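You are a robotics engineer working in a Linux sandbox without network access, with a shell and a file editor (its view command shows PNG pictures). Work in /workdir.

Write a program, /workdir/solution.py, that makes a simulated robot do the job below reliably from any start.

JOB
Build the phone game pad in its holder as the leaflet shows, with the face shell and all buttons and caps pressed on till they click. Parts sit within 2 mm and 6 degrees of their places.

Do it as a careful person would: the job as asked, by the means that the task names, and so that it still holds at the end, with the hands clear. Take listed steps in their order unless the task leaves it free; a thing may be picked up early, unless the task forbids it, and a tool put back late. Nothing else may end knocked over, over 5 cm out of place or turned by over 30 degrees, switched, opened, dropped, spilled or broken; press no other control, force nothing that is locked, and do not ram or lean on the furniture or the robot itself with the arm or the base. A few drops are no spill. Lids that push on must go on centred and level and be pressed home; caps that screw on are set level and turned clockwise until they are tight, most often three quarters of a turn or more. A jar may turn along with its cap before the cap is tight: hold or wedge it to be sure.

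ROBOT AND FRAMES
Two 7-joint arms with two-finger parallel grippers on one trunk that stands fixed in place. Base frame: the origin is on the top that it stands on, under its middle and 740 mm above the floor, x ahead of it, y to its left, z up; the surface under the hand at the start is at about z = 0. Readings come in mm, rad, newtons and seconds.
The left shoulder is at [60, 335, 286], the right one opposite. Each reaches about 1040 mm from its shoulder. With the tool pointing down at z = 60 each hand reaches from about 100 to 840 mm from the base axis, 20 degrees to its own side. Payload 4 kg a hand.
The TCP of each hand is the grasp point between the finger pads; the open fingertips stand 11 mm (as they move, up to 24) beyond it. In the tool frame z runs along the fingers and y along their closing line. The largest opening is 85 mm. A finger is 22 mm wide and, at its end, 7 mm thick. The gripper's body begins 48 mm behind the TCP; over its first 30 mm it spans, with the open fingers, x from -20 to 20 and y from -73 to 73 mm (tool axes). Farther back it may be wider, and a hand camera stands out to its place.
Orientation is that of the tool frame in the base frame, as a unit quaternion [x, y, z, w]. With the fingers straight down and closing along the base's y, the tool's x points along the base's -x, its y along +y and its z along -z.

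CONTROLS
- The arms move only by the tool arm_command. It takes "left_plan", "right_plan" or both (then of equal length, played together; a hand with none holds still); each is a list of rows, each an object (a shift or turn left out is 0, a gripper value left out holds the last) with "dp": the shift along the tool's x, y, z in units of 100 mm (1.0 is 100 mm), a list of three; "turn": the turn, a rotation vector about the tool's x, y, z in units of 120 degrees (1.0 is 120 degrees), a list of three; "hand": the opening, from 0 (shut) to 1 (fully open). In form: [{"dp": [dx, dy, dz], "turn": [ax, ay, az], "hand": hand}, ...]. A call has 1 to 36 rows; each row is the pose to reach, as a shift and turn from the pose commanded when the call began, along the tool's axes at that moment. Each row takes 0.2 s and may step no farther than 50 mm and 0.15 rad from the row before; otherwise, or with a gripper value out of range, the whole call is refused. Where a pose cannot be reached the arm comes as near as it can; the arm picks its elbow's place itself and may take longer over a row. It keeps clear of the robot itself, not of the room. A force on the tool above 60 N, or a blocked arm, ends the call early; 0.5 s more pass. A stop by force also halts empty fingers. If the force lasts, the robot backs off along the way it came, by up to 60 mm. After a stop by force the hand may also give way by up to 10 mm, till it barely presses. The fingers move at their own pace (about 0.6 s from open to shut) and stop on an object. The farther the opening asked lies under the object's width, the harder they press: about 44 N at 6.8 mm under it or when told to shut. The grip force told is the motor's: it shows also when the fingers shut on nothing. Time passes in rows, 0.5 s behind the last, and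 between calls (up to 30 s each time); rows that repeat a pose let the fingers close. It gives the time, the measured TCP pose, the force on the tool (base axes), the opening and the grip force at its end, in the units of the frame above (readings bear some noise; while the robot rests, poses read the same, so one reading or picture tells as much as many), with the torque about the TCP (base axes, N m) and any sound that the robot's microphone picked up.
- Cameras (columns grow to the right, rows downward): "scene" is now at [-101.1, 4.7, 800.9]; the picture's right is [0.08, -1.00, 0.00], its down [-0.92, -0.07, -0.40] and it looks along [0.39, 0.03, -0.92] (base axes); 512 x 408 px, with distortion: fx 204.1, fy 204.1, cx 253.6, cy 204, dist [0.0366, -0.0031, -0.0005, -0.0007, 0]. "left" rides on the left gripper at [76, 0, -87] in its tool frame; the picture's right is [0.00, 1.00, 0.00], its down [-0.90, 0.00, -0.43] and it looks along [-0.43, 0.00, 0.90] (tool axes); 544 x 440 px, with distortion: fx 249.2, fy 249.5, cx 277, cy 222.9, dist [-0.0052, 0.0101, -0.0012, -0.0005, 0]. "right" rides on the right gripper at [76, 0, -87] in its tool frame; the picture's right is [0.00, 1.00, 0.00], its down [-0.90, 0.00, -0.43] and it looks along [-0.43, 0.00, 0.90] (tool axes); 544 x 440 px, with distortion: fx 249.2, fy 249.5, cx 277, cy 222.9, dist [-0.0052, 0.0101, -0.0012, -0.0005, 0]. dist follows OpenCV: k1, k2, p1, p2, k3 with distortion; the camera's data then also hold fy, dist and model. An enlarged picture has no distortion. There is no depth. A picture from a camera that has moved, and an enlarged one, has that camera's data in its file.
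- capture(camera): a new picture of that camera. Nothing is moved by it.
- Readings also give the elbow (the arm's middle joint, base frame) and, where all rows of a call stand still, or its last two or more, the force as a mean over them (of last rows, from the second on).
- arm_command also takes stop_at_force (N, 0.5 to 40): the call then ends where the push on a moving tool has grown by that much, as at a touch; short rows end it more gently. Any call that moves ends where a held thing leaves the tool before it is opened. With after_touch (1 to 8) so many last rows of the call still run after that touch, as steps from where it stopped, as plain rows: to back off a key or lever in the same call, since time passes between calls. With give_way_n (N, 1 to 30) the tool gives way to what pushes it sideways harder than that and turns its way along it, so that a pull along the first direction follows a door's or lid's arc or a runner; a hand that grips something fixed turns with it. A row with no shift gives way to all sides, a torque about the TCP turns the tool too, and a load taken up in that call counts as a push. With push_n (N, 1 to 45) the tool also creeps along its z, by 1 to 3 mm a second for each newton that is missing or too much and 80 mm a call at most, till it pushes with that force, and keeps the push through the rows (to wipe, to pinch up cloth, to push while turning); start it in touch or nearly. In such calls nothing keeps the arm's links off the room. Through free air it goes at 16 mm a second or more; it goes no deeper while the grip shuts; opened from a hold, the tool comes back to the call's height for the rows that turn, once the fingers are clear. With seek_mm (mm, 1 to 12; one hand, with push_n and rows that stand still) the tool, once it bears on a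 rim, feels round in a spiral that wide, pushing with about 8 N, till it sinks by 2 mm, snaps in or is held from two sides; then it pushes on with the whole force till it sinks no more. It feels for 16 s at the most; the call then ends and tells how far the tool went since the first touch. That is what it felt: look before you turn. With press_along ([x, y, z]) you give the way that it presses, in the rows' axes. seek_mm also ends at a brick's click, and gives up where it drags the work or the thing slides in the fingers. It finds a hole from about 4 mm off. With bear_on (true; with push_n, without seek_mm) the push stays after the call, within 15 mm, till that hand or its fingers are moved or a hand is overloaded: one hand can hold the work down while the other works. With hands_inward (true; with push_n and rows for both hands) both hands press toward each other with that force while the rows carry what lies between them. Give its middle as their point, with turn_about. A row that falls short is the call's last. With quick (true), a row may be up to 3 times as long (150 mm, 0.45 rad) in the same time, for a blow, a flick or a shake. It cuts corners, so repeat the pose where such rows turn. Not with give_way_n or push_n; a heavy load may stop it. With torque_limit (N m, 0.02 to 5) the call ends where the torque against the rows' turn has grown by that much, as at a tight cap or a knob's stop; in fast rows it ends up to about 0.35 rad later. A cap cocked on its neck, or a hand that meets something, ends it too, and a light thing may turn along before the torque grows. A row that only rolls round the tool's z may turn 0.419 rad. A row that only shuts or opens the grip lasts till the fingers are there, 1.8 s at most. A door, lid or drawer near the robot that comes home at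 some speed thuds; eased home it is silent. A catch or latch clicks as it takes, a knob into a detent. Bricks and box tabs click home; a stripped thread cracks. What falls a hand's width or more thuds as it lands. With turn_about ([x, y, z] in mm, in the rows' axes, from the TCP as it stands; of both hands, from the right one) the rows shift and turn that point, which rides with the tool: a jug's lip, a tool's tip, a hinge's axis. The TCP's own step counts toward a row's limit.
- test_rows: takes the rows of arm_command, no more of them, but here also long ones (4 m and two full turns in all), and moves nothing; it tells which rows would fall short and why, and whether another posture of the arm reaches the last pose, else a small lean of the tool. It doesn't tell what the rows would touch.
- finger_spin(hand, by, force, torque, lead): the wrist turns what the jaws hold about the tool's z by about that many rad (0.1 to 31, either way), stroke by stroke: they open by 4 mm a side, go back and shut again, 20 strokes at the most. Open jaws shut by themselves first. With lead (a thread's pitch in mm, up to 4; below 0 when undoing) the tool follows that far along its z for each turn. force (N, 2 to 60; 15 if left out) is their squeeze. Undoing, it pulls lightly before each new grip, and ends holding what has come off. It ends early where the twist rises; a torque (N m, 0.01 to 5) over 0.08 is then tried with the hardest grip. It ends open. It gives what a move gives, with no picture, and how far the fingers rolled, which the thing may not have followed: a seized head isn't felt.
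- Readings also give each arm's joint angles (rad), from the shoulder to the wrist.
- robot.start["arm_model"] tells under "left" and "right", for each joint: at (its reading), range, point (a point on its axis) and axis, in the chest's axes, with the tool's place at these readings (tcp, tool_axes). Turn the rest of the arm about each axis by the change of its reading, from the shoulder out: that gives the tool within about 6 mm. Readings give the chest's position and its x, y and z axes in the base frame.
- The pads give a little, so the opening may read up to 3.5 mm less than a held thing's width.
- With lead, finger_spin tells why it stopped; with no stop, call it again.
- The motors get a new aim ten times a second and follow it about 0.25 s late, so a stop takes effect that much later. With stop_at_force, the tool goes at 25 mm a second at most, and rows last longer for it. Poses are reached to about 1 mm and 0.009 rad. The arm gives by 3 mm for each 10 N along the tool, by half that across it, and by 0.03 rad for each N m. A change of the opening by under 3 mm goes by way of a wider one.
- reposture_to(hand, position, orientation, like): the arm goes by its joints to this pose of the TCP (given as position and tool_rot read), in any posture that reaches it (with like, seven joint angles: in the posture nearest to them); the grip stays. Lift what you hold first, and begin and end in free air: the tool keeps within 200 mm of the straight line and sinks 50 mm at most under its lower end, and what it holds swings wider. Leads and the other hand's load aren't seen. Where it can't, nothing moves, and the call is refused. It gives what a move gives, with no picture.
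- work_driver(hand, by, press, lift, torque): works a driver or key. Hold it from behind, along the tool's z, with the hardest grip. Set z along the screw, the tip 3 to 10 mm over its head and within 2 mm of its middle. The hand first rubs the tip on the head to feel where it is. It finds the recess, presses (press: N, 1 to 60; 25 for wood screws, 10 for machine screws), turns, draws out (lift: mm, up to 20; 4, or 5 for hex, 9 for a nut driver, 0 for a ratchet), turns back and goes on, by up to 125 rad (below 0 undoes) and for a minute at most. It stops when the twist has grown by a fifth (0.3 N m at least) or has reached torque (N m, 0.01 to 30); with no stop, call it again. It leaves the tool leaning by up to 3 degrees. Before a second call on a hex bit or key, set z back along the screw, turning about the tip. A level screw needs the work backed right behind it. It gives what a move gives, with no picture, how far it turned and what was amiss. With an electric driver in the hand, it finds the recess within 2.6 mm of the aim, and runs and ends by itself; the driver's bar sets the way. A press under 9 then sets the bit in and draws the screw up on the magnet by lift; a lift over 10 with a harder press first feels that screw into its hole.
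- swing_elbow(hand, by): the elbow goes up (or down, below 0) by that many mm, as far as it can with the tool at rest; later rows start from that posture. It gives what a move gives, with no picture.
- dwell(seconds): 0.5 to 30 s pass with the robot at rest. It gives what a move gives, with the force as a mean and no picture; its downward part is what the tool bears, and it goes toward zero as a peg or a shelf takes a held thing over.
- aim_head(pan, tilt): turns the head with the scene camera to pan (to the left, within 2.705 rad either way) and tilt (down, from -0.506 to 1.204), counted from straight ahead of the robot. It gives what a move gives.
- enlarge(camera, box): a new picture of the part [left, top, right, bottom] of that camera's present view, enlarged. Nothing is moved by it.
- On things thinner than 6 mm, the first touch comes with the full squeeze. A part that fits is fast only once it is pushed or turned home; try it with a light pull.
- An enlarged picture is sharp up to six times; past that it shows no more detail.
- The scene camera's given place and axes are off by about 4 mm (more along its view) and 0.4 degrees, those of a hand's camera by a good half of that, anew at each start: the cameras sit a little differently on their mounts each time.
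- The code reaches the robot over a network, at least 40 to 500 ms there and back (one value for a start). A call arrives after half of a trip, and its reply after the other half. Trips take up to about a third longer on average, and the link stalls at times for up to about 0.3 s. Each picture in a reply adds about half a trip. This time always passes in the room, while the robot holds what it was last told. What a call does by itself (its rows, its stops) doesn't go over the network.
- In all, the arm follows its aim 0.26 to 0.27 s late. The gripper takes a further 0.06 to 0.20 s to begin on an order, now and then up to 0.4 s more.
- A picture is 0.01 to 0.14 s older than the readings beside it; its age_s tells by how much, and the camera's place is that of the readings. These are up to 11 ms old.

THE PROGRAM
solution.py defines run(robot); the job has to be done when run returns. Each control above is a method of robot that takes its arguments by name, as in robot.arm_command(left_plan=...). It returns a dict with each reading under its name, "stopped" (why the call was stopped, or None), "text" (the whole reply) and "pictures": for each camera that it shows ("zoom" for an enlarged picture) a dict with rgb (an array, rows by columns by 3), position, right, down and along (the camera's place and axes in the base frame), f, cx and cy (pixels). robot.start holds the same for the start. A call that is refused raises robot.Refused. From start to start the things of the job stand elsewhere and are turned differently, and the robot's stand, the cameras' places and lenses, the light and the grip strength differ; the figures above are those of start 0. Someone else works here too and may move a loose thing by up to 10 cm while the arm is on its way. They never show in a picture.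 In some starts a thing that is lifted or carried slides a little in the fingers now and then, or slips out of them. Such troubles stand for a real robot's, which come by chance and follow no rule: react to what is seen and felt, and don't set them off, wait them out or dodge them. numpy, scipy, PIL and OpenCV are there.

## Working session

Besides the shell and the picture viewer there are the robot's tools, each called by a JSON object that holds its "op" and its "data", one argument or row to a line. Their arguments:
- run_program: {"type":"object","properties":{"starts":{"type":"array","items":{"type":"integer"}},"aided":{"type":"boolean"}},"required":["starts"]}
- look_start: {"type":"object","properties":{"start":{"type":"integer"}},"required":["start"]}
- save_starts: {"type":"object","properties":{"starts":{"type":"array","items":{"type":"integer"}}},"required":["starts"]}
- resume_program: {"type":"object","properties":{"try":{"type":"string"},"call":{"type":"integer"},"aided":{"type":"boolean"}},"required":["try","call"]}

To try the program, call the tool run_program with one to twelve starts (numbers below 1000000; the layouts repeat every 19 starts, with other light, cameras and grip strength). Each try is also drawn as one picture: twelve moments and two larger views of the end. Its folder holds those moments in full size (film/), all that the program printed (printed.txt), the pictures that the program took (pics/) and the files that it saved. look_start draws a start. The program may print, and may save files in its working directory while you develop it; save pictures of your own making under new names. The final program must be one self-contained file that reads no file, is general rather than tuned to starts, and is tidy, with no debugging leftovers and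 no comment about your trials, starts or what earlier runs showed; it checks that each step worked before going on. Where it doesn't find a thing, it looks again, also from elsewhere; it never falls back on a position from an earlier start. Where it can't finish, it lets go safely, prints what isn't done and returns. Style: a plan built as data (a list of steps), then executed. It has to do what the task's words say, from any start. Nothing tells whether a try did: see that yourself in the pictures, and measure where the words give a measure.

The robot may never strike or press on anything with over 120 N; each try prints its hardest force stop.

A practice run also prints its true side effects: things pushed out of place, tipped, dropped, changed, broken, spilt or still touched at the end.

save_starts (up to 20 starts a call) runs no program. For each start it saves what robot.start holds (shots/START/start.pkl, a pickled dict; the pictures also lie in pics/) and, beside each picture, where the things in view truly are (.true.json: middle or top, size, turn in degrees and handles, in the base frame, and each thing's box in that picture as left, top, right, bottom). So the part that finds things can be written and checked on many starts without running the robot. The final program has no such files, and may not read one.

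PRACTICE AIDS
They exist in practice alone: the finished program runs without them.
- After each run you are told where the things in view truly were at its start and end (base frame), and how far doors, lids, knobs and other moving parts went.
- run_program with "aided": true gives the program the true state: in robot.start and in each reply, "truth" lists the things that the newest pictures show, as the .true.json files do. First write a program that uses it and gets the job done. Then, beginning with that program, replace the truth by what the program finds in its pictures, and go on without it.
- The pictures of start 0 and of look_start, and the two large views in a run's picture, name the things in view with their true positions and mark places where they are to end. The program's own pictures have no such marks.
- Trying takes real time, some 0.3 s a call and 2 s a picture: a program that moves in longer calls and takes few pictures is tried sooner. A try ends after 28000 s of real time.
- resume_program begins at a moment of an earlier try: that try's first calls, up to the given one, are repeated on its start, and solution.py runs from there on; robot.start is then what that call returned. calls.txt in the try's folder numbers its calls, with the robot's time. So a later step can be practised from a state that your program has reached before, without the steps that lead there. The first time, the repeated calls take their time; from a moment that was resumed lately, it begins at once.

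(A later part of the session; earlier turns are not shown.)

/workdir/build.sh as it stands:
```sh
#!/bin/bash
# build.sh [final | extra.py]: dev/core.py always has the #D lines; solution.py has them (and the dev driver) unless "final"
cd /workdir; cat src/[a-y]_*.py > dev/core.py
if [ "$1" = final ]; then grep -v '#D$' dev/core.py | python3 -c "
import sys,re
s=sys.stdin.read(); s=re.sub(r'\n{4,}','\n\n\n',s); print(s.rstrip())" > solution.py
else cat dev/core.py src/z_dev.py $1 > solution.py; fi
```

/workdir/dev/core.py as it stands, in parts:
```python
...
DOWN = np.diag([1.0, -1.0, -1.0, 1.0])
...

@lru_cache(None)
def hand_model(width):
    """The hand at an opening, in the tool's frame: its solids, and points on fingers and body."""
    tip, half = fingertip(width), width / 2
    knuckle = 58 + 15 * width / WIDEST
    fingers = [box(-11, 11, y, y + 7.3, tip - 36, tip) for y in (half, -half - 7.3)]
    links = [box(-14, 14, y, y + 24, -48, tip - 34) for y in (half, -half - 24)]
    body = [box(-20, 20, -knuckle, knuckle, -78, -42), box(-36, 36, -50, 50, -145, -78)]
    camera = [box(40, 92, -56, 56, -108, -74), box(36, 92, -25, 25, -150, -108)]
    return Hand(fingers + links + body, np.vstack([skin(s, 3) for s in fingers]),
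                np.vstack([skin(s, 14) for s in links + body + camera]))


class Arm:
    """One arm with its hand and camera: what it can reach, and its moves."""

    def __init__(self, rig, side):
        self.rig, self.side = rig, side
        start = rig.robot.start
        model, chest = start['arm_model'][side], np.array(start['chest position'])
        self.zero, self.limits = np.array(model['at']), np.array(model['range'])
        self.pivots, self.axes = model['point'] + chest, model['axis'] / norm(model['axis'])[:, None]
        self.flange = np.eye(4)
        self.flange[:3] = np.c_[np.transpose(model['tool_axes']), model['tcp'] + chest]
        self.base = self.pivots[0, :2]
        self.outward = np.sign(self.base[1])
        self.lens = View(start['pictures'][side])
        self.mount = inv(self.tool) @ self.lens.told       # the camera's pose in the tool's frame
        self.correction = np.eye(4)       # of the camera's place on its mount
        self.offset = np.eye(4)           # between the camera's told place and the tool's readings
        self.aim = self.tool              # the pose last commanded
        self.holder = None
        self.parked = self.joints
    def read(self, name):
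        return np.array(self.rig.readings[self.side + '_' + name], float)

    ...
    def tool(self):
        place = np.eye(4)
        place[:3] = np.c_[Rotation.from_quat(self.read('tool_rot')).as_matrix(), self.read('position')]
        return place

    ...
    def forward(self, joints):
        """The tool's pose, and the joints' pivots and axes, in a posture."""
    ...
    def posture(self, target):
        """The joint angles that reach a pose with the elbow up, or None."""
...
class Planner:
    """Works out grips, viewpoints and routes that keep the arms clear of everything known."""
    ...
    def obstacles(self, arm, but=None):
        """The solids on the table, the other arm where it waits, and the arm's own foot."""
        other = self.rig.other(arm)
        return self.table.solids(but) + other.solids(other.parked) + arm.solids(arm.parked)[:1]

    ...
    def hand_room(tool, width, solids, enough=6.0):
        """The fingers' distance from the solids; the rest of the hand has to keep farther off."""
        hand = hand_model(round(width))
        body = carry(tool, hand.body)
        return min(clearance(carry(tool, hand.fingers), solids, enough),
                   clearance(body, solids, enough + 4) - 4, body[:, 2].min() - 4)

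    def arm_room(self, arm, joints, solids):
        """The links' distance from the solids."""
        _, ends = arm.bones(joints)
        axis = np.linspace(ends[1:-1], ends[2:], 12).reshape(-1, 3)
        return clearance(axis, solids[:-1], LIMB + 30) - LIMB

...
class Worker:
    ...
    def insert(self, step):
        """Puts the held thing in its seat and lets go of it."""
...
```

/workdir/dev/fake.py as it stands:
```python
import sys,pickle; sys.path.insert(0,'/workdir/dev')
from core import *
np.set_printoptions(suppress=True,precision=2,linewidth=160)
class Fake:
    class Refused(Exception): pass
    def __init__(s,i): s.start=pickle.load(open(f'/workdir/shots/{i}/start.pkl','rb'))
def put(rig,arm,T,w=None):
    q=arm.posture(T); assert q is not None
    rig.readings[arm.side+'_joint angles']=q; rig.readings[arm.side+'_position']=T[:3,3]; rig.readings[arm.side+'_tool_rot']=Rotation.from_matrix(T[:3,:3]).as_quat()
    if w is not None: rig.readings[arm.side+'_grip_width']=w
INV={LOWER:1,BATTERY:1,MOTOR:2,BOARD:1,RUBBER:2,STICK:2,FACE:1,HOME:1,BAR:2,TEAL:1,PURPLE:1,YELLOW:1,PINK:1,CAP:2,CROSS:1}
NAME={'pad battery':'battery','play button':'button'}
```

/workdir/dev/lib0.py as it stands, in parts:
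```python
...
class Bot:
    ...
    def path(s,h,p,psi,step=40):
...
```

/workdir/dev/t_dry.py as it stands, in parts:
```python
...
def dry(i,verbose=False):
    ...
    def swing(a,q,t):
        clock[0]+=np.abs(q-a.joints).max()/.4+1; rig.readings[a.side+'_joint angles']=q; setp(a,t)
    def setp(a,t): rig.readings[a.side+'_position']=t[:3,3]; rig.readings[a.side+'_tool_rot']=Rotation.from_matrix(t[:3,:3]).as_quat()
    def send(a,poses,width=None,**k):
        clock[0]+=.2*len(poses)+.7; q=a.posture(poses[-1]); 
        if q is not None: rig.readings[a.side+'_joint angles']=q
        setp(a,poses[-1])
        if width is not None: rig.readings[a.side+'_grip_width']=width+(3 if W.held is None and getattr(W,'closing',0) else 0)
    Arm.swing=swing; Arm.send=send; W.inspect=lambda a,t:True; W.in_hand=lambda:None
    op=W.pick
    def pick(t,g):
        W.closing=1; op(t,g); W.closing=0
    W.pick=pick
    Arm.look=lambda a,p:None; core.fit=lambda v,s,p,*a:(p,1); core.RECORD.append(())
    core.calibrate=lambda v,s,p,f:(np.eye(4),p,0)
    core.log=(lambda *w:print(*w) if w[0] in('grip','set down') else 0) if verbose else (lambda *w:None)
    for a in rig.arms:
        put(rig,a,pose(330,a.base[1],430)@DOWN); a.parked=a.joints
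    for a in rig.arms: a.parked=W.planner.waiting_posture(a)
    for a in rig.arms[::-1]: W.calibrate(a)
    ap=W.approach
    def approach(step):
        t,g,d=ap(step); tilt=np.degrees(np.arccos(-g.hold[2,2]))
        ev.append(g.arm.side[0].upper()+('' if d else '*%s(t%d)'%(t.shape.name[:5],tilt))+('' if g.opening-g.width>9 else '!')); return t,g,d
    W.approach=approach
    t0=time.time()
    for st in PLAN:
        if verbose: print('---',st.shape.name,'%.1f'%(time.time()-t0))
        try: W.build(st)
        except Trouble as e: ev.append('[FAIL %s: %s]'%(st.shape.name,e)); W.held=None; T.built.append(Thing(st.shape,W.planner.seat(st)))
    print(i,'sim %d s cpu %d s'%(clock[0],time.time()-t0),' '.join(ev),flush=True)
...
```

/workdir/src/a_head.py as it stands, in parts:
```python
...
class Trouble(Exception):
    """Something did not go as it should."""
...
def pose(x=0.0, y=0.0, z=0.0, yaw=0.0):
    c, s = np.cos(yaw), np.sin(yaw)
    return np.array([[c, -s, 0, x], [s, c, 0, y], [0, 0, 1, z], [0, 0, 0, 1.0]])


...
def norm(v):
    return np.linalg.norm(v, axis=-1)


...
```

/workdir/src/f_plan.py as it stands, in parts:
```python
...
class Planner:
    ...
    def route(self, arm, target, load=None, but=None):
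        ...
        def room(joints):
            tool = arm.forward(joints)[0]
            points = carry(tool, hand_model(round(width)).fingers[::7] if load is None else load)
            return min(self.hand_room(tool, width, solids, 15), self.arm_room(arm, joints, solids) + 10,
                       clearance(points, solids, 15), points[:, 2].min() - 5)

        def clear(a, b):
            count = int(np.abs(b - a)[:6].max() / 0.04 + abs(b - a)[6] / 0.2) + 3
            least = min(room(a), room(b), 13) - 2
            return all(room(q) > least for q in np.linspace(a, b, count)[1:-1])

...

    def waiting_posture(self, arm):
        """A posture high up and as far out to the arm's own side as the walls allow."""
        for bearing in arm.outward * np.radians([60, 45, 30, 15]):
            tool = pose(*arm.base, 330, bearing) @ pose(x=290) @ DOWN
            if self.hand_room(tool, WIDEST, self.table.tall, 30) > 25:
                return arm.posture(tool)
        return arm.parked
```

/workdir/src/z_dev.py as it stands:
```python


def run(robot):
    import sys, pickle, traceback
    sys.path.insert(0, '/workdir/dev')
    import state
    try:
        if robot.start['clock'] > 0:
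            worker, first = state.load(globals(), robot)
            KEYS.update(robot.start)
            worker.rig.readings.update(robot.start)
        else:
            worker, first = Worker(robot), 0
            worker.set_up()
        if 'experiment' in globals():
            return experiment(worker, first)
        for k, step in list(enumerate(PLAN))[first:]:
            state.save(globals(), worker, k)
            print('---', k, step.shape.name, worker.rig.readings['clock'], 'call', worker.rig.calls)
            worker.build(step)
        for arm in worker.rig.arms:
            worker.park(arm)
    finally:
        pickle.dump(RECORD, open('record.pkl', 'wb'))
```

```bash
cd /workdir && python3 - <<'E'
s=open('dev/t_dry.py').read()
s=s.replace("W.in_hand=lambda:None","W.in_hand=lambda:0; W.check=lambda a:None; W.press=lambda a,s:None\n    def rec(s,t): raise SystemError(str(t))\n    W.recover=rec")
s=s.replace("(3 if W.held","(7 if W.held")
s=s.replace("Arm.look=lambda a,p:None;","Arm.look=lambda a,p:type('V',(),{'told':a.tool@a.mount})();")
s=s.replace("except Trouble as e: ev","except (Trouble,SystemError) as e: ev")
s=s.replace("setp(a,t)\n    def setp(a,t): ","setp(a,t)\n    def setp(a,t): a.aim=t; ")
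open('dev/t_dry.py','w').write(s)
E
(timeout 500 python3 dev/t_dry.py 1 9 5 16 2>&1 | tail -20 | cut -c1-400) & (timeout 500 python3 dev/t_dry.py 2 4 12 13 2>&1 | tail -20| cut -c1-400); wait
```

```text
2 sim 621 s cpu 19 s L L L L*rumbl(t25) R L L L R L L*face (t0) L L L R*shoul(t14) R R R R L L L R
4 sim 579 s cpu 22 s R R L L L L L L L L L R R*shoul(t14) R R L R R R R R
12 sim 605 s cpu 17 s R R L L L L L L R L*face (t0) R R L L L L L L L L R
13 sim 614 s cpu 19 s L R*batte(t14) R R L L L L L L L L L R R L R R R R L*thumb(t14) L
TROUBLE the right arm finds no way there
1 sim 568 s cpu 17 s R R R R*rumbl(t0) [FAIL rumble motor: the right arm finds no way there] R L L L R R R L R*shoul(t25) R L L L L L L L
TROUBLE the right arm finds no way there
9 sim 561 s cpu 19 s L L L L L L L L L R R L R [FAIL shoulder bar: the right arm finds no way there] R*purpl(t14) R R L L R R R
5 sim 587 s cpu 18 s L L*batte(t25) R L L L L L L L L L L R*shoul(t42) R R R R*pink (t14) R R R R R
16 sim 755 s cpu 25 s L L L*rumbl(t14) R L*rumbl(t35) L L L*conta(t0) R L L*stick(t25) R L*stick(t0) R R L L L*shoul(t14) L L L L L R R L
```

```bash
cd /workdir && cat > tmp/a.py <<'E'
import sys; sys.path.insert(0,'dev')
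from t_dry import *
orig=Planner.route
def route(self,arm,target,load=None,but=None):
    try: return orig(self,arm,target,load,but)
    except Trouble:
        s,g=arm.joints,arm.posture(target); solids=self.obstacles(arm,but)
        print('FROM',arm.tool[:3,3],s,'TO',target[:3,3],g,'load',load is not None,'w',arm.width)
        for q in np.linspace(s,g,12):
            t=arm.forward(q)[0]; print('  ',t[:3,3],'%.1f %.1f'%(self.hand_room(t,arm.width,solids,15),self.arm_room(arm,q,solids)))
        print([ (s.bounds[0].round(),s.bounds[1].round()) for s in self.table.tall[3:]])
        raise
Planner.route=route
dry(1);dry(9)
E
timeout 300 python3 tmp/a.py 2>&1 | cut -c1-330 | head -50
```

```text
FROM [178.97 323.63  90.3 ] [ 1.39  1.05  0.    0.83 -0.    1.26 -1.28] TO [133.47 148.13  90.3 ] [ 1.42  0.66  0.    1.68 -0.    0.8  -1.31] load True w 24.0
   [178.97 323.62  90.3 ] 15.0 2.5
   [175.24 312.2   90.67] 13.9 1.9
   [171.41 299.8   90.95] 9.0 1.4
   [167.47 286.46  91.14] 3.7 1.1
   [163.43 272.19  91.26] 2.4 0.9
   [159.32 257.01  91.3 ] 2.3 8.1
   [155.13 240.94  91.27] 8.4 16.5
   [150.88 224.01  91.18] 15.0 25.5
   [146.58 206.23  91.03] 15.0 30.0
   [142.24 187.64  90.83] 15.0 30.0
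   [137.86 168.26  90.59] 15.0 30.0
   [133.47 148.13  90.3 ] 15.0 30.0
[(array([  720., -2000.,     0.]), array([2000., 2000., 2000.])), (array([-2000.,   650.,     0.]), array([2000., 2000., 2000.])), (array([ 483., -173.,   -0.]), array([681., 253., 270.]))]
TROUBLE the right arm finds no way there
1 sim 568 s cpu 15 s R R R R*rumbl(t0) [FAIL rumble motor: the right arm finds no way there] R L L L R R R L R*shoul(t25) R L L L L L L L
FROM [ 634.  -435.    95.8] [-0.18  0.84  0.    1.27 -0.    1.03 -0.97] TO [ 325.14 -195.31  102.4 ] [ 0.47  0.34 -0.    2.28 -0.    0.53 -2.04] load True w 6.0
   [ 633.99 -435.     95.79] 9.8 10.9
   [ 618.48 -398.4    97.74] -24.7 -19.0
   [ 599.54 -363.92   99.42] -45.6 -17.9
   [ 577.42 -331.92  100.84] -49.5 4.5
   [ 552.39 -302.69  101.99] -30.2 29.2
   [ 524.78 -276.54  102.87] -5.7 30.0
   [ 494.91 -253.7   103.48] 15.0 30.0
   [ 463.16 -234.39  103.82] 15.0 30.0
   [ 429.9  -218.79  103.88] 15.0 30.0
   [ 395.54 -207.02  103.66] 15.0 30.0
   [ 360.47 -199.17  103.17] 15.0 30.0
   [ 325.14 -195.31  102.4 ] 15.0 30.0
[(array([  748., -2000.,     0.]), array([2000., 2000., 2000.])), (array([-2000.,   442.,     0.]), array([2000., 2000., 2000.])), (array([ 514., -371.,   -0.]), array([738.,  67., 270.]))]
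TROUBLE the right arm finds no way there
9 sim 561 s cpu 16 s L L L L L L L L L R R L R [FAIL shoulder bar: the right arm finds no way there] R*purpl(t14) R R L L R R R
```

```bash
cd /workdir && python3 - <<'E'
s=open('/workdir/src/f_plan.py').read()
a=s.index("        def clear(a, b):"); b=s.index("    def waiting_posture")
s=s[:a]+'''        @lru_cache(None)
        def clear(i, j):
            a, b = stations[i], stations[j]
            count = int(np.abs(b - a)[:6].max() / 0.04 + abs(b - a)[6] / 0.2) + 3
            least = min(room(a), room(b), 13) - 2
            return all(room(q) > least for q in np.linspace(a, b, count)[1:-1])

        stations = [start, goal]
        if clear(0, 1):
            return [goal]
        stations += [q for q in self.waypoints(arm, target, goal) if q is not None and room(q) > 10]
        lengths = norm(np.array(stations)[:, None, :6] - np.array(stations)[:, :6])
        ways = [(0, i, j, 1) for i, j in product(range(2, len(stations)), repeat=2)]
        ways.sort(key=lambda w: lengths[w[:-1], w[1:]].sum() + 0.4 * (w[1] != w[2]))
        for _, i, j, _ in ways[:4000]:
            if clear(0, i) and clear(j, 1) and clear(i, j):
                return [stations[k] for k in dict.fromkeys((i, j, 1))]
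        raise Trouble('the %s arm finds no way there' % arm.side)

    @staticmethod
    def waypoints(arm, target, goal):
        """Postures round both ends of a move, and on arcs between them."""
        for end, dx, dy, dz in product((arm.tool, target), (-90, 0, 60), (-70, 0, 70), (0, 70)):
            yield arm.posture(pose(dx, dy, dz) @ end)
        level = max(arm.tool[2, 3], target[2, 3])
        for radius, z in product((270, 350, 450, 580), (level, level + 50, level + 130, 400)):
            joints = arm.posture(pose(arm.base[0] + radius, arm.base[1], z) @ DOWN)
            for share in (0, 0.5, 1) if joints is not None else ():
                first, *_, last = arm.joints + share * (goal - arm.joints)
                yield np.r_[first, joints[1:6], last]

'''+s[b:]
open('/workdir/src/f_plan.py','w').write(s)
E
./build.sh; (timeout 500 python3 dev/t_dry.py 1 9 5 16 0 3 6 7 8 2>&1 | tail -20 | cut -c1-400) & (timeout 500 python3 dev/t_dry.py 2 4 12 13 10 11 14 15 17 18 2>&1 | tail -20| cut -c1-400); wait
```

```text
1 sim 603 s cpu 17 s R R R R*rumbl(t0) R R L L L R R R L R*shoul(t25) R L L L L L L L
9 sim 576 s cpu 21 s L L L L L L L L L R R L R R*purpl(t14) R R L L R R R
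5 sim 587 s cpu 17 s L L*batte(t25) R L L L L L L L L L L R*shoul(t42) R R R R*pink (t14) R R R R R
16 sim 754 s cpu 30 s L L L*rumbl(t14) R L*rumbl(t35) L L L*conta(t0) R L L*stick(t25) R L*stick(t0) R R L L L*shoul(t14) L L L L L R R L
0 sim 556 s cpu 16 s R L L L L L L L L L L L R R R R R R R R*thumb(t14) R
3 sim 604 s cpu 20 s L L R L L L L R L*stick(t14) L R L L L L R L R R L L
6 sim 616 s cpu 18 s L L R L L L L R L*stick(t14) L L R R L*shoul(t14) L R R R R R R R
7 sim 602 s cpu 16 s L L L L*rumbl(t14) R R L L R L*stick(t25) R R L L L L L L L L L L
8 sim 610 s cpu 21 s R R L L L L L R L*stick(t14) R R R L L R R R R R R L
2 sim 621 s cpu 20 s L L L L*rumbl(t25) R L L L R L L*face (t0) L L L R*shoul(t14) R R R R L L L R
4 sim 579 s cpu 22 s R R L L L L L L L L L R R*shoul(t14) R R L R R R R R
12 sim 603 s cpu 16 s R R L L L L L L R L*face (t0) R R L L L L L L L L R
13 sim 614 s cpu 21 s L R*batte(t14) R R L L L L L L L L L R R L R R R R L*thumb(t14) L
10 sim 558 s cpu 15 s L R R R R L L L L L L L L L L L L*yello(t14) L R R R
11 sim 602 s cpu 17 s L L*batte(t25) R R L L L L L L*stick(t14) L L L L L L L L L L L L
14 sim 595 s cpu 27 s L R R R R L L L R L R R R R R R R R R R*thumb(t14) L
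15 sim 586 s cpu 17 s L L L L L L L L R L R*home (t42) L L R L L R R R R R
17 sim 602 s cpu 17 s L L L L L L L R L*stick(t14) L L R R L*shoul(t14) L L L L R R R L
18 sim 620 s cpu 16 s L L*batte(t14) R R L L L L L L L L L R L R R L*yello(t14) L L L R
```

{"op": "run_program", "data": {
  "starts": [20,21,22,23,24,25]
}}

```text
start 20: the program crashed; ended at 71 s after 38 calls; force stops 0; side effects: none; picture: runs/015_start20/film.png
truly, at the start (base frame, mm): lower shell middle [54.0, 165.0, 9.0], turned -69.0 degrees; pad battery middle [421.0, 6.0, 4.0], turned 178.0 degrees; circuit board middle [383.0, 263.0, 14.0], turned -84.0 degrees; rumble motor middle [244.0, 357.0, 5.0], turned 61.0 degrees; stick module middle [178.0, 216.0, 8.0], turned -105.0 degrees; contact rubber middle [446.0, 446.0, 14.0], turned -122.0 degrees; rumble motor middle [173.0, 323.0, 5.0], turned 6.0 degrees; stick module middle [266.0, 171.0, 8.0], turned 33.0 degrees; contact rubber middle [413.0, 391.0, 14.0], turned -122.0 degrees; face shell middle [411.0, -335.0, 8.0], turned -152.0 degrees; shoulder bar middle [297.0, -329.0, 6.0], turned -99.0 degrees; thumb cap middle [261.0, -358.0, 7.0], turned -105.0 degrees; thumb cap middle [309.0, -169.0, 7.0], turned -64.0 degrees; direction cross middle [78.0, -127.0, 7.0], turned -34.0 degrees; home button middle [379.0, 95.0, 6.0], turned 150.0 degrees; play button middle [344.0, -179.0, 6.0], turned -23.0 degrees
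truly, at the end (base frame, mm): lower shell middle [54.0, 165.0, 9.0], turned -69.0 degrees; pad battery middle [421.0, 6.0, 4.0], turned 178.0 degrees; circuit board middle [383.0, 263.0, 14.0], turned -84.0 degrees; rumble motor middle [244.0, 357.0, 5.0], turned 61.0 degrees; stick module middle [178.0, 216.0, 8.0], turned -105.0 degrees; contact rubber middle [446.0, 446.0, 14.0], turned -122.0 degrees; rumble motor middle [173.0, 323.0, 5.0], turned 6.0 degrees; stick module middle [266.0, 171.0, 8.0], turned 33.0 degrees; contact rubber middle [413.0, 391.0, 14.0], turned -122.0 degrees; face shell middle [411.0, -335.0, 8.0], turned -152.0 degrees; shoulder bar middle [297.0, -329.0, 6.0], turned -99.0 degrees; thumb cap middle [261.0, -358.0, 7.0], turned -105.0 degrees; shoulder bar middle [162.0, -395.0, 6.0], turned 158.0 degrees; thumb cap middle [309.0, -169.0, 7.0], turned -64.0 degrees; direction cross middle [78.0, -127.0, 7.0], turned -34.0 degrees; home button middle [379.0, 95.0, 6.0], turned 150.0 degrees
  right calibrated [ 0.57 -0.38] [ -1.95   3.16   2.29  23.77 -12.96  28.57] [252.36  40.58] -92.19 1.20
Traceback (most recent call last):
  File "solution.py", line 1575, in run
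    worker.set_up()
    ~~~~~~~~~~~~~^^
  File "solution.py", line 1277, in set_up
    self.calibrate(arm)
    ~~~~~~~~~~~~~~^^^^^
  File "solution.py", line 1314, in calibrate
    raise Trouble('the %s camera does not agree with itself' % arm.side)
<run_path>.Trouble: the right camera does not agree with itself

start 21: the program crashed; ended at 3598 s after 1658 calls; force stops 0; side effects: none; picture: runs/015_start21/film.png
truly, at the start (base frame, mm): lower shell middle [316.0, 338.0, 9.0], turned 149.0 degrees; pad battery middle [416.0, 203.0, 4.0], turned -6.0 degrees; circuit board middle [447.0, 358.0, 14.0], turned -90.0 degrees; rumble motor middle [272.0, 451.0, 5.0], turned -26.0 degrees; stick module middle [181.0, 179.0, 8.0], turned -162.0 degrees; contact rubber middle [566.0, 500.0, 14.0], turned -106.0 degrees; contact rubber middle [548.0, 438.0, 14.0], turned -106.0 degrees; face shell middle [133.0, 35.0, 8.0], turned -92.0 degrees; shoulder bar middle [254.0, -378.0, 6.0], turned -61.0 degrees; thumb cap middle [527.0, -219.0, 7.0], turned 146.0 degrees; shoulder bar middle [321.0, -48.0, 6.0], turned 95.0 degrees; thumb cap middle [365.0, -77.0, 7.0], turned 161.0 degrees; direction cross middle [205.0, 98.0, 7.0], turned -20.0 degrees; home button middle [322.0, -9.0, 6.0], turned 30.0 degrees; play button middle [418.0, -318.0, 6.0], turned -139.0 degrees; play button middle [219.0, -252.0, 6.0], turned 76.0 degrees
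truly, at the end (base frame, mm): lower shell middle [302.0, 138.0, 21.0], turned -90.0 degrees; pad battery middle [302.0, 138.0, 18.0], turned -90.0 degrees; circuit board middle [302.0, 139.0, 28.0], turned -90.0 degrees; rumble motor middle [302.0, 182.0, 19.0], turned -90.0 degrees; contact rubber middle [300.0, 92.0, 29.0], turned -169.0 degrees; contact rubber middle [300.0, 184.0, 29.0], turned -149.0 degrees; face shell middle [302.0, 138.0, 31.0], turned -89.0 degrees; shoulder bar middle [325.0, 105.0, 38.0], turned -89.0 degrees; direction cross middle [176.0, -14.0, 8.0], turned 32.0 degrees; home button middle [316.0, 139.0, 38.0], turned 90.0 degrees; play button middle [312.0, 93.0, 38.0], turned -81.0 degrees; play button middle [301.0, 81.0, 38.0], turned 93.0 degrees; play button middle [289.0, 92.0, 38.0], turned -79.0 degrees; play button middle [301.0, 104.0, 38.0], turned 87.0 degrees
ments)
           ~~~~~~~~~~~~^^
Refused: it found no way there; nothing moved

During handling of the above exception, another exception occurred:

Traceback (most recent call last):
  File "solution.py", line 1581, in run
    worker.build(step)
    ~~~~~~~~~~~~^^^^^^
  File "solution.py", line 1552, in build
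    raise trouble or Trouble('no grip serves')
  File "solution.py", line 1540, in build
    thing, grip, direct = self.approach(step)
                          ~~~~~~~~~~~~~^^^^^^
  File "solution.py", line 1390, in approach
    thing, grip, direct = self.choose(step)
                          ~~~~~~~~~~~^^^^^^
  File "solution.py", line 1377, in choose
    things = sorted(self.find(step.shape), key=lambda t: apart(t.place, self.table.holder))
                    ~~~~~~~~~^^^^^^^^^^^^
  File "solution.py", line 1353, in find
    search_more()
    ~~~~~~~~~~~^^
  File "solution.py", line 1352, in <lambda>
    for search_more in (lambda: None, lambda: self.explore([shape]), self.survey, lambda: self.explore([shape])):
                                                                                          ~~~~~~~~~~~~^^^^^^^^^
  File "solution.py", line 1339, in explore
    self.look_round(point)
    ~~~~~~~~~~~~~~~^^^^^^^
  File "solution.py", line 1323, in look_round
    self.travel(arm, tool)
    ~~~~~~~~~~~^^^^^^^^^^^
  File "solution.py", line 1234, in travel
    self.drive(arm, target)
    ~~~~~~~~~~^^^^^^^^^^^^^
  File "solution.py", line 1245, in drive
    arm.swing(route[-1], target)
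    ~~~~~~~~~^^^^^^^^^^^^^^^^^^^
  File "solution.py", line 803, in swing
    reply = self.command('reposture_to', hand=self.side, position=target[:3, 3].tolist(), like=joints.tolist(),
  File "solution.py", line 754, in command
    return self.rig.call(name, **arguments)
           ~~~~~~~~~~~~~^^^^^^^^^^^^^^^^^^^
  File "solution.py", line 841, in call
    raise Trouble('%s was refused: %s' % (name, refusal))
<run_path>.Trouble: reposture_to was refused: it found no way there; nothing moved

start 22: the program ran to its end; ended at 923 s after 632 calls; force stops 0; side effects: none; picture: runs/015_start22/film.png
truly, at the start (base frame, mm): lower shell middle [440.0, 19.0, 9.0], turned 36.0 degrees; pad battery middle [187.0, 16.0, 4.0], turned 143.0 degrees; circuit board middle [348.0, 180.0, 14.0], turned -113.0 degrees; rumble motor middle [319.0, 443.0, 5.0], turned 171.0 degrees; stick module middle [263.0, 291.0, 8.0], turned -65.0 degrees; contact rubber middle [561.0, 372.0, 14.0], turned -118.0 degrees; rumble motor middle [226.0, 310.0, 5.0], turned -7.0 degrees; stick module middle [105.0, 40.0, 8.0], turned 74.0 degrees; contact rubber middle [532.0, 315.0, 14.0], turned -118.0 degrees; face shell middle [582.0, -436.0, 8.0], turned -115.0 degrees; shoulder bar middle [408.0, -204.0, 6.0], turned 95.0 degrees; thumb cap middle [176.0, -237.0, 7.0], turned 156.0 degrees; shoulder bar middle [350.0, -182.0, 6.0], turned 94.0 degrees; thumb cap middle [393.0, -288.0, 7.0], turned 151.0 degrees; direction cross middle [348.0, -237.0, 7.0], turned -18.0 degrees; play button middle [400.0, -143.0, 6.0], turned 15.0 degrees
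truly, at the end (base frame, mm): lower shell middle [302.0, -12.0, 21.0], turned -90.0 degrees; circuit board middle [302.0, -12.0, 28.0], turned -90.0 degrees; rumble motor middle [302.0, -56.0, 19.0], turned -89.0 degrees; stick module middle [290.0, 5.0, 35.0], turned -90.0 degrees; contact rubber middle [300.0, -57.0, 29.0], turned 167.0 degrees; stick module middle [290.0, -28.0, 35.0], turned 90.0 degrees; contact rubber middle [300.0, 34.0, 29.0], turned -163.0 degrees; face shell middle [302.0, -12.0, 31.0], turned -90.0 degrees; shoulder bar middle [325.0, -46.0, 38.0], turned 90.0 degrees; thumb cap middle [290.0, 5.0, 43.0], turned 159.0 degrees; shoulder bar middle [325.0, 22.0, 38.0], turned 90.0 degrees; thumb cap middle [290.0, -28.0, 43.0], turned 152.0 degrees; direction cross middle [300.0, 34.0, 39.0], turned 0.0 degrees; home button middle [316.0, -12.0, 38.0], turned 91.0 degrees; play button middle [312.0, -58.0, 38.0], turned 30.0 degrees; play button middle [289.0, -58.0, 38.0], turned 147.0 degrees
hand 82 [-0.7   0.23  0.  ] share 0.98 width 10.00
  over seat [  0.4    0.15 -10.6   -0.08  -0.08  -0.25]
  in seat False [-0.8   0.04 -1.8  -0.08 -0.08 -0.25] [0.2 0.7 0.4] deep -1.10
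  >> {'heard': 'snap'}
  press 8 [-0.82  0.07 -0.1 ] [-0.7  0.   1.2]
  placed 83 [1.1  0.44 0.  ] 0.77
--- 17 direction cross 792.7 call 539
  grip right direct [ 348.88 -236.17   98.6 ] -19.29 opening 35 hold [ 0.    0.   33.6   0.    0.    1.57]
  recognise direction cross [np.float32(1.0)]
  inspect 84 direction cross [ 347.83 -237.11    0.  ] -17.65 moved 1.41 share 1.00
  at grip False [ 0.71  0.7   0.5  -0.02 -0.11  0.07] [ 0.  -0.7 -0.2]
  shut 25.10 33.9 [ 0.52  0.77  0.6  -0.02 -0.11  0.07]
  in hand 85 [0.05 0.26 1.71] share 1.00 width 25.10
  in hand 86 [0.03 0.27 1.78] share 1.00 width 25.10
  over seat [  0.02   0.42 -10.9    0.     0.     0.15]
  >> {'heard': 'snap'}
  in seat True [-0.78 -0.08  0.2   0.11  0.    0.15] [-0.5 -0.7  1.4] deep 0.60
  press 8 [ 0.44 -0.68  0.  ] [ 0.3 -0.7  2. ]
  placed 87 [ 0.51 -0.66  0.27] 1.00
--- 18 thumb cap 832.5 call 571
  grip left direct [ 178.03 -236.97   97.3 ] -90.00 opening 28 hold [ 0.   0.  32.3  0.   0.   0. ]
  recognise thumb cap [np.float32(1.0)]
  inspect 88 thumb cap [ 176.11 -237.33    0.  ] 0.00 moved 1.95 share 1.00
  at grip False [ 0.17 -0.89  0.2  -0.   -0.16 -0.  ] [-0.7 -0.2  0.4]
  shut 17.70 25.3 [ 0.17 -0.79  0.2  -0.   -0.16 -0.  ]
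  in hand 89 [-1.25  0.23  0.  ] share 0.99 width 17.70
  in hand 90 [-1.28  0.21  0.  ] share 1.00 width 17.70
  over seat [  0.38  -0.58 -11.     0.    -0.16  -0.17]
  >> {'heard': 'snap'}
  in seat True [ 0.67 -0.08  0.9   0.   -0.16 -0.17] [0.2 0.4 2. ] deep 0.20
  press 8 [ 1.15 -0.47 -0.3 ] [0. 0. 2.]
  placed 91 [ 0.55  0.44 -0.  ] 1.00
--- 19 thumb cap 880.2 call 605
  grip left direct [ 394.04 -288.02   97.3 ] -75.00 opening 28 hold [ 0.    0.   32.3   0.    0.    0.26]
  recognise thumb cap [np.float32(1.0)]
  inspect 92 thumb cap [ 392.4  -288.35    0.  ] 0.00 moved 1.68 share 1.00
  at grip False [ 0.22  0.16 -0.1  -0.25  0.05  0.05] [ 0.8 -0.2  0. ]
  shut 17.40 25.3 [ 0.29  0.28 -0.1   0.28  0.36  0.14]
  in hand 93 [-1.4   0.23 -0.  ] share 0.99 width 17.40
  in hand 94 [-1.41  0.22 -0.  ] share 1.00 width 17.40
  over seat [ -0.31  -0.13 -10.7    0.     0.     0.11]
  >> {'heard': 'snap'}
  in seat False [ 0.28 -0.38  1.1   0.    0.   -0.37] [-0.7  1.   5.4] deep -0.10
  press 8 [ 1.85  0.6  -0.4 ] [-0.4  1.   2. ]
  placed 95 [-0.15 -0.13 -0.  ] 0.88

start 23: the program ran to its end; ended at 894 s after 597 calls; force stops 0; side effects: none; picture: runs/015_start23/film.png
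truly, at the start (base frame, mm): lower shell middle [125.0, 160.0, 9.0], turned -142.0 degrees; pad battery middle [424.0, -206.0, 4.0], turned 157.0 degrees; circuit board middle [364.0, 57.0, 14.0], turned -58.0 degrees; rumble motor middle [363.0, 226.0, 5.0], turned -78.0 degrees; stick module middle [483.0, 78.0, 8.0], turned 129.0 degrees; contact rubber middle [509.0, 230.0, 14.0], turned -61.0 degrees; rumble motor middle [470.0, 305.0, 5.0], turned 152.0 degrees; stick module middle [411.0, -44.0, 8.0], turned 85.0 degrees; contact rubber middle [540.0, 174.0, 14.0], turned -61.0 degrees; face shell middle [264.0, -333.0, 8.0], turned 180.0 degrees; shoulder bar middle [453.0, -363.0, 6.0], turned 130.0 degrees; thumb cap middle [476.0, -433.0, 7.0], turned -102.0 degrees; direction cross middle [379.0, -156.0, 7.0], turned 179.0 degrees; home button middle [459.0, -100.0, 6.0], turned -119.0 degrees; play button middle [535.0, -554.0, 6.0], turned -15.0 degrees; board rest middle [364.0, 57.0, 6.0], turned 32.0 degrees
truly, at the end (base frame, mm): lower shell middle [303.0, -162.0, 21.0], turned -90.0 degrees; pad battery middle [302.0, -162.0, 18.0], turned -90.0 degrees; circuit board middle [303.0, -162.0, 28.0], turned -90.0 degrees; rumble motor middle [303.0, -118.0, 19.0], turned -90.0 degrees; stick module middle [291.0, -179.0, 35.0], turned 90.0 degrees; contact rubber middle [300.0, -208.0, 29.0], turned -128.0 degrees; rumble motor middle [303.0, -206.0, 19.0], turned -90.0 degrees; stick module middle [291.0, -146.0, 35.0], turned 90.0 degrees; contact rubber middle [302.0, -116.0, 29.0], turned -106.0 degrees; face shell middle [303.0, -162.0, 31.0], turned -90.0 degrees; shoulder bar middle [325.0, -196.0, 38.0], turned -90.0 degrees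; thumb cap middle [291.0, -179.0, 43.0], turned 116.0 degrees; thumb cap middle [291.0, -146.0, 43.0], turned -42.0 degrees; direction cross middle [300.0, -116.0, 39.0], turned -180.0 degrees; home button middle [317.0, -162.0, 38.0], turned -90.0 degrees; play button middle [312.0, -208.0, 38.0], turned -15.0 degrees
irection cross [np.float32(0.97)]
  inspect 84 direction cross [ 378.93 -155.81    0.  ] -1.13 moved 1.52 share 0.97
  at grip False [-0.32  0.3   0.   -0.   -0.23 -0.09] [ 0.3 -0.7 -0.4]
  shut 24.70 33.0 [-0.42  0.4   0.1  -0.   -0.23 -0.09]
  in hand 85 [0.19 0.38 0.97] share 0.98 width 24.70
  in hand 86 [0.2  0.3  0.88] share 1.00 width 24.70
  over seat [  0.57  -0.08 -10.3    0.34  -0.23   0.05]
  >> {'heard': 'snap'}
  in seat True [-0.43 -0.08  0.5   0.34 -0.11 -0.07] [-0.2 -0.8  1.8] deep 0.10
  press 8 [ 0.56 -0.68 -0.2 ] [0.4 0.4 1.6]
  placed 87 [-0.07 -0.44  0.31] 0.99
--- 18 thumb cap 783.2 call 524
  grip right direct [ 476.13 -432.47   97.3 ] -30.00 opening 28 hold [ 0.    0.   32.3   0.    0.    2.09]
  recognise thumb cap [np.float32(0.95)]
  inspect 88 thumb cap [ 475.17 -433.13    0.  ] 0.00 moved 1.17 share 0.95
  at grip False [ 0.43 -0.51 -0.4  -0.22  0.06  0.02] [ 0.  -0.2  0.2]
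  shut 17.70 33.7 [ 0.48 -0.43 -0.4  -0.22  0.06  0.02]
  in hand 89 [ 0.46 -0.45 -0.  ] share 0.85 width 17.70
  in hand 90 [-0.86  0.41  0.  ] share 0.95 width 17.70
  over seat [ -0.13   0.72 -10.9   -0.06   0.22  -0.11]
  >> {'heard': 'snap'}
  in seat True [ 0.27  0.03  0.6   0.03 -0.11  0.14] [ 0.4 -0.4  2.3] deep -0.40
  press 8 [ 0.02 -0.29 -0.3 ] [-0.6 -0.2  1.8]
  placed 91 [-0.19  0.34 -0.  ] 0.75
--- 19 thumb cap 827.2 call 555
  grip right relay [ 191.25 -457.36   90.12] -45.00 opening 28 hold [ 2.5  -2.5  27.34  0.1   0.25 -0.78]
  recognise thumb cap [np.float32(0.79)]
  inspect 92 thumb cap [ 176.64 -443.49    0.  ] 0.00 moved 0.57 share 0.79
  at grip False [-0.09 -0.67 -0.25 -0.05 -0.15  0.07] [-0.3  0.1 -0.2]
  shut 17.50 24.7 [-0.06 -0.67 -0.15 -0.05 -0.15  0.07]
  in hand 93 [ 1.62 -0.37  0.  ] share 0.74 width 17.50
  set down [ 351.5 -348.5    0. ]
  grip right direct [ 351.87 -348.83   97.3 ] -74.98 opening 28 hold [ 0.    0.   32.3   0.    0.    0.79]
  recognise thumb cap [np.float32(1.0)]
  inspect 94 thumb cap [ 351.74 -348.84    0.  ] 0.02 moved 0.13 share 1.00
  at grip False [-0.01 -0.48  0.5  -0.12 -0.34  0.31] [0.4 0.6 0.9]
  shut 17.50 33.9 [-0.06 -0.7   0.5   0.16  0.02  0.06]
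  in hand 95 [ 0.01  0.4  -0.  ] share 0.90 width 17.50
  in hand 96 [-0.01  0.41 -0.  ] share 0.88 width 17.50
  over seat [ -0.21  -0.52 -11.1   -0.04  -0.11   0.08]
  >> {'heard': 'snap'}
  in seat True [-0.21  0.33 -0.2  -0.04 -0.11  0.08] [0.1 0.2 1.5] deep 0.50
  press 8 [-0.41 -0.24 -0.3 ] [-0.8 -0.5  1. ]
  placed 97 [ 0.28 -0.36 -0.  ] 0.87

start 24: the program ran to its end; ended at 1335 s after 745 calls; force stops 0; side effects: none; picture: runs/015_start24/film.png
truly, at the start (base frame, mm): lower shell middle [171.0, 93.0, 9.0], turned 59.0 degrees; pad battery middle [202.0, 393.0, 4.0], turned -176.0 degrees; circuit board middle [444.0, 211.0, 14.0], turned -83.0 degrees; rumble motor middle [420.0, 547.0, 5.0], turned -1.0 degrees; stick module middle [399.0, -71.0, 8.0], turned -9.0 degrees; contact rubber middle [584.0, 361.0, 14.0], turned -115.0 degrees; rumble motor middle [410.0, 359.0, 5.0], turned 0.0 degrees; stick module middle [314.0, 248.0, 8.0], turned 48.0 degrees; contact rubber middle [557.0, 303.0, 14.0], turned -115.0 degrees; face shell middle [243.0, -130.0, 8.0], turned -3.0 degrees; thumb cap middle [459.0, -17.0, 7.0], turned 115.0 degrees; thumb cap middle [344.0, -119.0, 7.0], turned -15.0 degrees; direction cross middle [444.0, -275.0, 7.0], turned 108.0 degrees; home button middle [430.0, -189.0, 6.0], turned -86.0 degrees; play button middle [298.0, -258.0, 6.0], turned -137.0 degrees; play button middle [413.0, -320.0, 6.0], turned 86.0 degrees
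truly, at the end (base frame, mm): lower shell middle [302.0, 38.0, 21.0], turned -90.0 degrees; circuit board middle [302.0, 38.0, 28.0], turned -90.0 degrees; rumble motor middle [301.0, -6.0, 19.0], turned -90.0 degrees; stick module middle [289.0, 54.0, 35.0], turned 0.0 degrees; contact rubber middle [299.0, -8.0, 29.0], turned -173.0 degrees; rumble motor middle [302.0, 82.0, 19.0], turned -90.0 degrees; stick module middle [289.0, 21.0, 35.0], turned -1.0 degrees; contact rubber middle [300.0, 83.0, 29.0], turned -143.0 degrees; face shell middle [302.0, 38.0, 31.0], turned -90.0 degrees; shoulder bar middle [324.0, 4.0, 38.0], turned 89.0 degrees; thumb cap middle [289.0, 21.0, 43.0], turned 121.0 degrees; thumb cap middle [289.0, 54.0, 43.0], turned -1.0 degrees; direction cross middle [300.0, 84.0, 39.0], turned 180.0 degrees; home button middle [316.0, 38.0, 38.0], turned -92.0 degrees; play button middle [288.0, -8.0, 38.0], turned 55.0 degrees; play button middle [299.0, 4.0, 38.0], turned -69.0 degrees
23 moved 4.82 share 1.00
  at grip False [ 0.25  0.63  0.4  -0.07 -0.09  0.25] [0.  0.1 0.6]
  shut 25.00 34.5 [0.1  1.1  0.2  0.32 0.05 0.25]
  in hand 97 [-0.3  -0.08  0.17] share 0.99 width 25.00
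  in hand 98 [-0.29 -0.05 -0.03] share 1.00 width 25.00
  over seat [ -0.59  -0.09 -10.99  -0.11   0.     0.08]
  >> {'heard': 'snap'}
  in seat True [-0.29  0.71  0.11  0.    0.    0.08] [0.5 0.7 0.9] deep 0.19
  press 8 [0.62 1.3  0.1 ] [-1.1 -0.7  1.2]
  placed 99 [-1.14  0.24  0.72] 1.00
--- 18 thumb cap 1184.1 call 658
  grip right direct [ 343.39 -122.2    97.3 ] 75.00 opening 28 hold [ 0.    0.   32.3  -0.   -0.   -3.14]
  recognise thumb cap [np.float32(0.97)]
  inspect 100 thumb cap [ 343.03 -119.3     0.  ] 0.00 moved 2.92 share 0.97
  at grip False [-1.28  0.62  0.2  -0.23  0.11  0.11] [ 0.1  0.2 -1.1]
  shut 18.30 35.7 [-1.29  0.21  0.1   0.23 -0.11  0.11]
  in hand 101 [-1.14  0.13  0.  ] share 0.83 width 18.30
  in hand 102 [-1.43 -0.15  0.  ] share 0.95 width 18.30
  over seat [  0.06   0.36 -11.5   -0.    -0.16  -0.09]
  in seat False [-0.04  0.56  2.5  -0.08 -0.08 -0.09] [ 0.3 -0.7  3.6] deep 0.10
  >> {'heard': 'snap'}
  press 8 [ 0.97  0.04 -0.3 ] [-0.9 -0.2  2.7]
  placed 103 [-0.63  0.84  0.  ] 0.92
--- 19 thumb cap 1232.7 call 687
  grip left direct [460.85 -19.29  97.3 ] -45.00 opening 28 hold [ 0.    0.   32.3   0.    0.    0.52]
  recognise thumb cap [np.float32(0.98)]
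  inspect 104 thumb cap [459.11 -17.69   0.  ] 0.00 moved 2.36 share 0.98
  at grip False [ 0.92  1.22 -1.1  -0.27  0.24  0.43] [-0.9 -0.5  0.3]
  shut 17.70 25.8 [ 0.77  1.08 -1.   -0.27  0.24  0.43]
  in hand 105 [-1.77  0.2   0.  ] share 0.94 width 17.70
  in hand 106 [-2.09  0.22  0.  ] share 1.00 width 17.70
TROUBLE the thumb cap has slid in the fingers
  set down [175.5  83.5   0. ]
  grip left direct [177.1   82.94  97.3 ] -60.41 opening 28 hold [ 0.    0.   32.3   0.    0.    0.79]
  recognise thumb cap [np.float32(0.81)]
  inspect 107 thumb cap [176.36  83.96   0.  ] -90.41 moved 1.27 share 0.81
  at grip False [0.71 0.7  0.4  0.06 0.1  0.25] [-0.1  0.9 -0.3]
  shut 17.60 26.0 [ 0.76 -0.19  0.5  -0.16 -0.04  0.  ]
  in hand 108 [-1.17  0.2  -0.  ] share 0.96 width 17.60
  in hand 109 [-1.31  0.26 -0.  ] share 1.00 width 17.60
  over seat [  0.78   0.17 -10.8    0.15   0.06  -0.24]
  >> {'heard': 'snap'}
  in seat True [-0.14  0.11  0.7  -0.19 -0.17  0.26] [ 0.5 -0.4  1.5] deep 0.50
  press 8 [ 0.47  0.11 -0.3 ] [0.4 0.2 0.7]
  placed 110 [ 0.05 -0.78  0.  ] 0.98

start 25: the program ran to its end; ended at 1179 s after 689 calls; force stops 0; side effects: none; picture: runs/015_start25/film.png
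truly, at the start (base frame, mm): lower shell middle [237.0, 133.0, 9.0], turned -17.0 degrees; pad battery middle [323.0, 248.0, 4.0], turned 44.0 degrees; circuit board middle [426.0, 130.0, 14.0], turned -53.0 degrees; rumble motor middle [262.0, 291.0, 5.0], turned 144.0 degrees; stick module middle [255.0, 419.0, 8.0], turned -112.0 degrees; contact rubber middle [425.0, 349.0, 14.0], turned -106.0 degrees; rumble motor middle [505.0, 339.0, 5.0], turned -44.0 degrees; stick module middle [205.0, 267.0, 8.0], turned 81.0 degrees; contact rubber middle [408.0, 287.0, 14.0], turned -106.0 degrees; face shell middle [275.0, -265.0, 8.0], turned 31.0 degrees; shoulder bar middle [460.0, -150.0, 6.0], turned 179.0 degrees; thumb cap middle [520.0, -443.0, 7.0], turned 33.0 degrees; direction cross middle [379.0, -464.0, 7.0], turned -8.0 degrees; home button middle [511.0, -291.0, 6.0], turned 161.0 degrees; play button middle [470.0, -344.0, 6.0], turned -123.0 degrees; play button middle [236.0, -124.0, 6.0], turned 53.0 degrees
truly, at the end (base frame, mm): lower shell middle [302.0, -61.0, 21.0], turned -90.0 degrees; pad battery middle [303.0, -62.0, 18.0], turned -90.0 degrees; circuit board middle [302.0, -61.0, 28.0], turned -90.0 degrees; rumble motor middle [303.0, -18.0, 19.0], turned -90.0 degrees; stick module middle [290.0, -77.0, 35.0], turned -90.0 degrees; contact rubber middle [300.0, -107.0, 29.0], turned -180.0 degrees; rumble motor middle [302.0, -106.0, 19.0], turned -90.0 degrees; contact rubber middle [301.0, -15.0, 29.0], turned -148.0 degrees; face shell middle [302.0, -61.0, 31.0], turned -90.0 degrees; shoulder bar middle [325.0, -28.0, 38.0], turned -91.0 degrees; thumb cap middle [290.0, -77.0, 43.0], turned -125.0 degrees; shoulder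 bar middle [324.0, -96.0, 38.0], turned 90.0 degrees; thumb cap middle [290.0, -44.0, 43.0], turned 69.0 degrees; direction cross middle [301.0, -15.0, 39.0], turned 90.0 degrees; home button middle [317.0, -61.0, 40.0], turned 64.0 degrees; play button middle [311.0, -108.0, 38.0], turned -75.0 degrees
 right direct [ 520.1  -442.37   97.3 ] 30.00 opening 28 hold [ 0.    0.   32.3  -0.   -0.   -3.14]
  recognise thumb cap [np.float32(1.0)]
  inspect 92 thumb cap [ 519.37 -442.51    0.  ] 0.00 moved 0.74 share 1.00
  at grip False [-0.44 -0.38  0.3  -0.22 -0.06  0.09] [ 0.6 -0.4  0.7]
  shut 18.40 23.5 [-0.52 -0.43  0.3  -0.22 -0.06  0.09]
  in hand 93 [-0.08 -0.88  0.  ] share 0.86 width 18.40
  in hand 94 [-1.94 -0.97  0.  ] share 0.95 width 18.40
TROUBLE the thumb cap has slid in the fingers
  set down [175.5 -76.5   0. ]
  grip right direct [175.3  -76.88  97.3 ] 90.00 opening 28 hold [ 0.    0.   32.3   0.    0.    2.88]
  recognise thumb cap [np.float32(0.95)]
  inspect 95 thumb cap [176.29 -75.23   0.  ] -90.00 moved 1.92 share 0.95
  at grip False [ 0.53 -0.39  0.4   0.08 -0.08 -0.16] [-0.1  0.2  0.5]
  shut 18.60 23.6 [ 0.53 -0.29  0.4   0.08 -0.08 -0.16]
  in hand 96 [-2.02 -0.94  0.  ] share 0.97 width 18.60
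  in hand 97 [-1.91 -0.92  0.  ] share 0.93 width 18.60
TROUBLE the thumb cap has slid in the fingers
  set down [175.5 -76.5   0. ]
  grip right direct [176.   -76.66  97.3 ] 74.89 opening 28 hold [ 0.    0.   32.3   0.    0.    2.62]
  recognise thumb cap [np.float32(0.98)]
  inspect 98 thumb cap [176.92 -76.21   0.  ] -90.11 moved 1.03 share 0.98
  at grip False [-0.54 -0.5  -0.3  -0.23  0.11 -0.  ] [ 0.3 -0.6  0. ]
  shut 18.10 19.1 [-0.42 -0.43 -0.2   0.23 -0.11 -0.  ]
  in hand 99 [-1.39 -0.97 -0.  ] share 1.00 width 18.10
  in hand 100 [-1.31 -0.93  0.  ] share 0.90 width 18.10
  over seat [ -0.18   0.1  -11.2    0.     0.     0.02]
  >> {'heard': 'snap'}
  in seat True [-0.21  0.46  1.    0.06 -0.1   0.02] [ 0.4 -1.2  2.9] deep -0.20
  press 8 [-0.07  0.02 -0.4 ] [-0.7  0.4  2.3]
  placed 101 [ 0.16  0.17 -0.  ] 0.97
--- 19 thumb cap 1128.5 call 662
  grip right direct [ 382.63 -548.05   97.3 ] 15.00 opening 28 hold [ 0.    0.   32.3  -0.   -0.   -2.88]
  recognise thumb cap [np.float32(1.0)]
  inspect 102 thumb cap [ 380.42 -546.61    0.  ] 0.00 moved 2.64 share 1.00
  at grip False [-0.04  0.08 -0.1   0.01 -0.11  0.05] [0.3 0.  0.6]
  shut 17.60 19.7 [-0.02 -0.01  0.    0.01 -0.11  0.05]
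  in hand 103 [-0.93 -0.99  0.  ] share 0.99 width 17.60
  in hand 104 [-0.92 -1.01  0.  ] share 0.97 width 17.60
  over seat [-0.15 -0.02 -9.8   0.04 -0.32  0.13]
  >> {'heard': 'snap'}
  in seat True [-0.48  0.41  0.2   0.04 -0.32  0.13] [ 0.2 -0.1  2.3] deep 0.00
  press 8 [ 0.04  0.76 -0.3 ] [0.  0.6 1.3]
  placed 105 [ 1.45  0.01 -0.  ] 0.99
```

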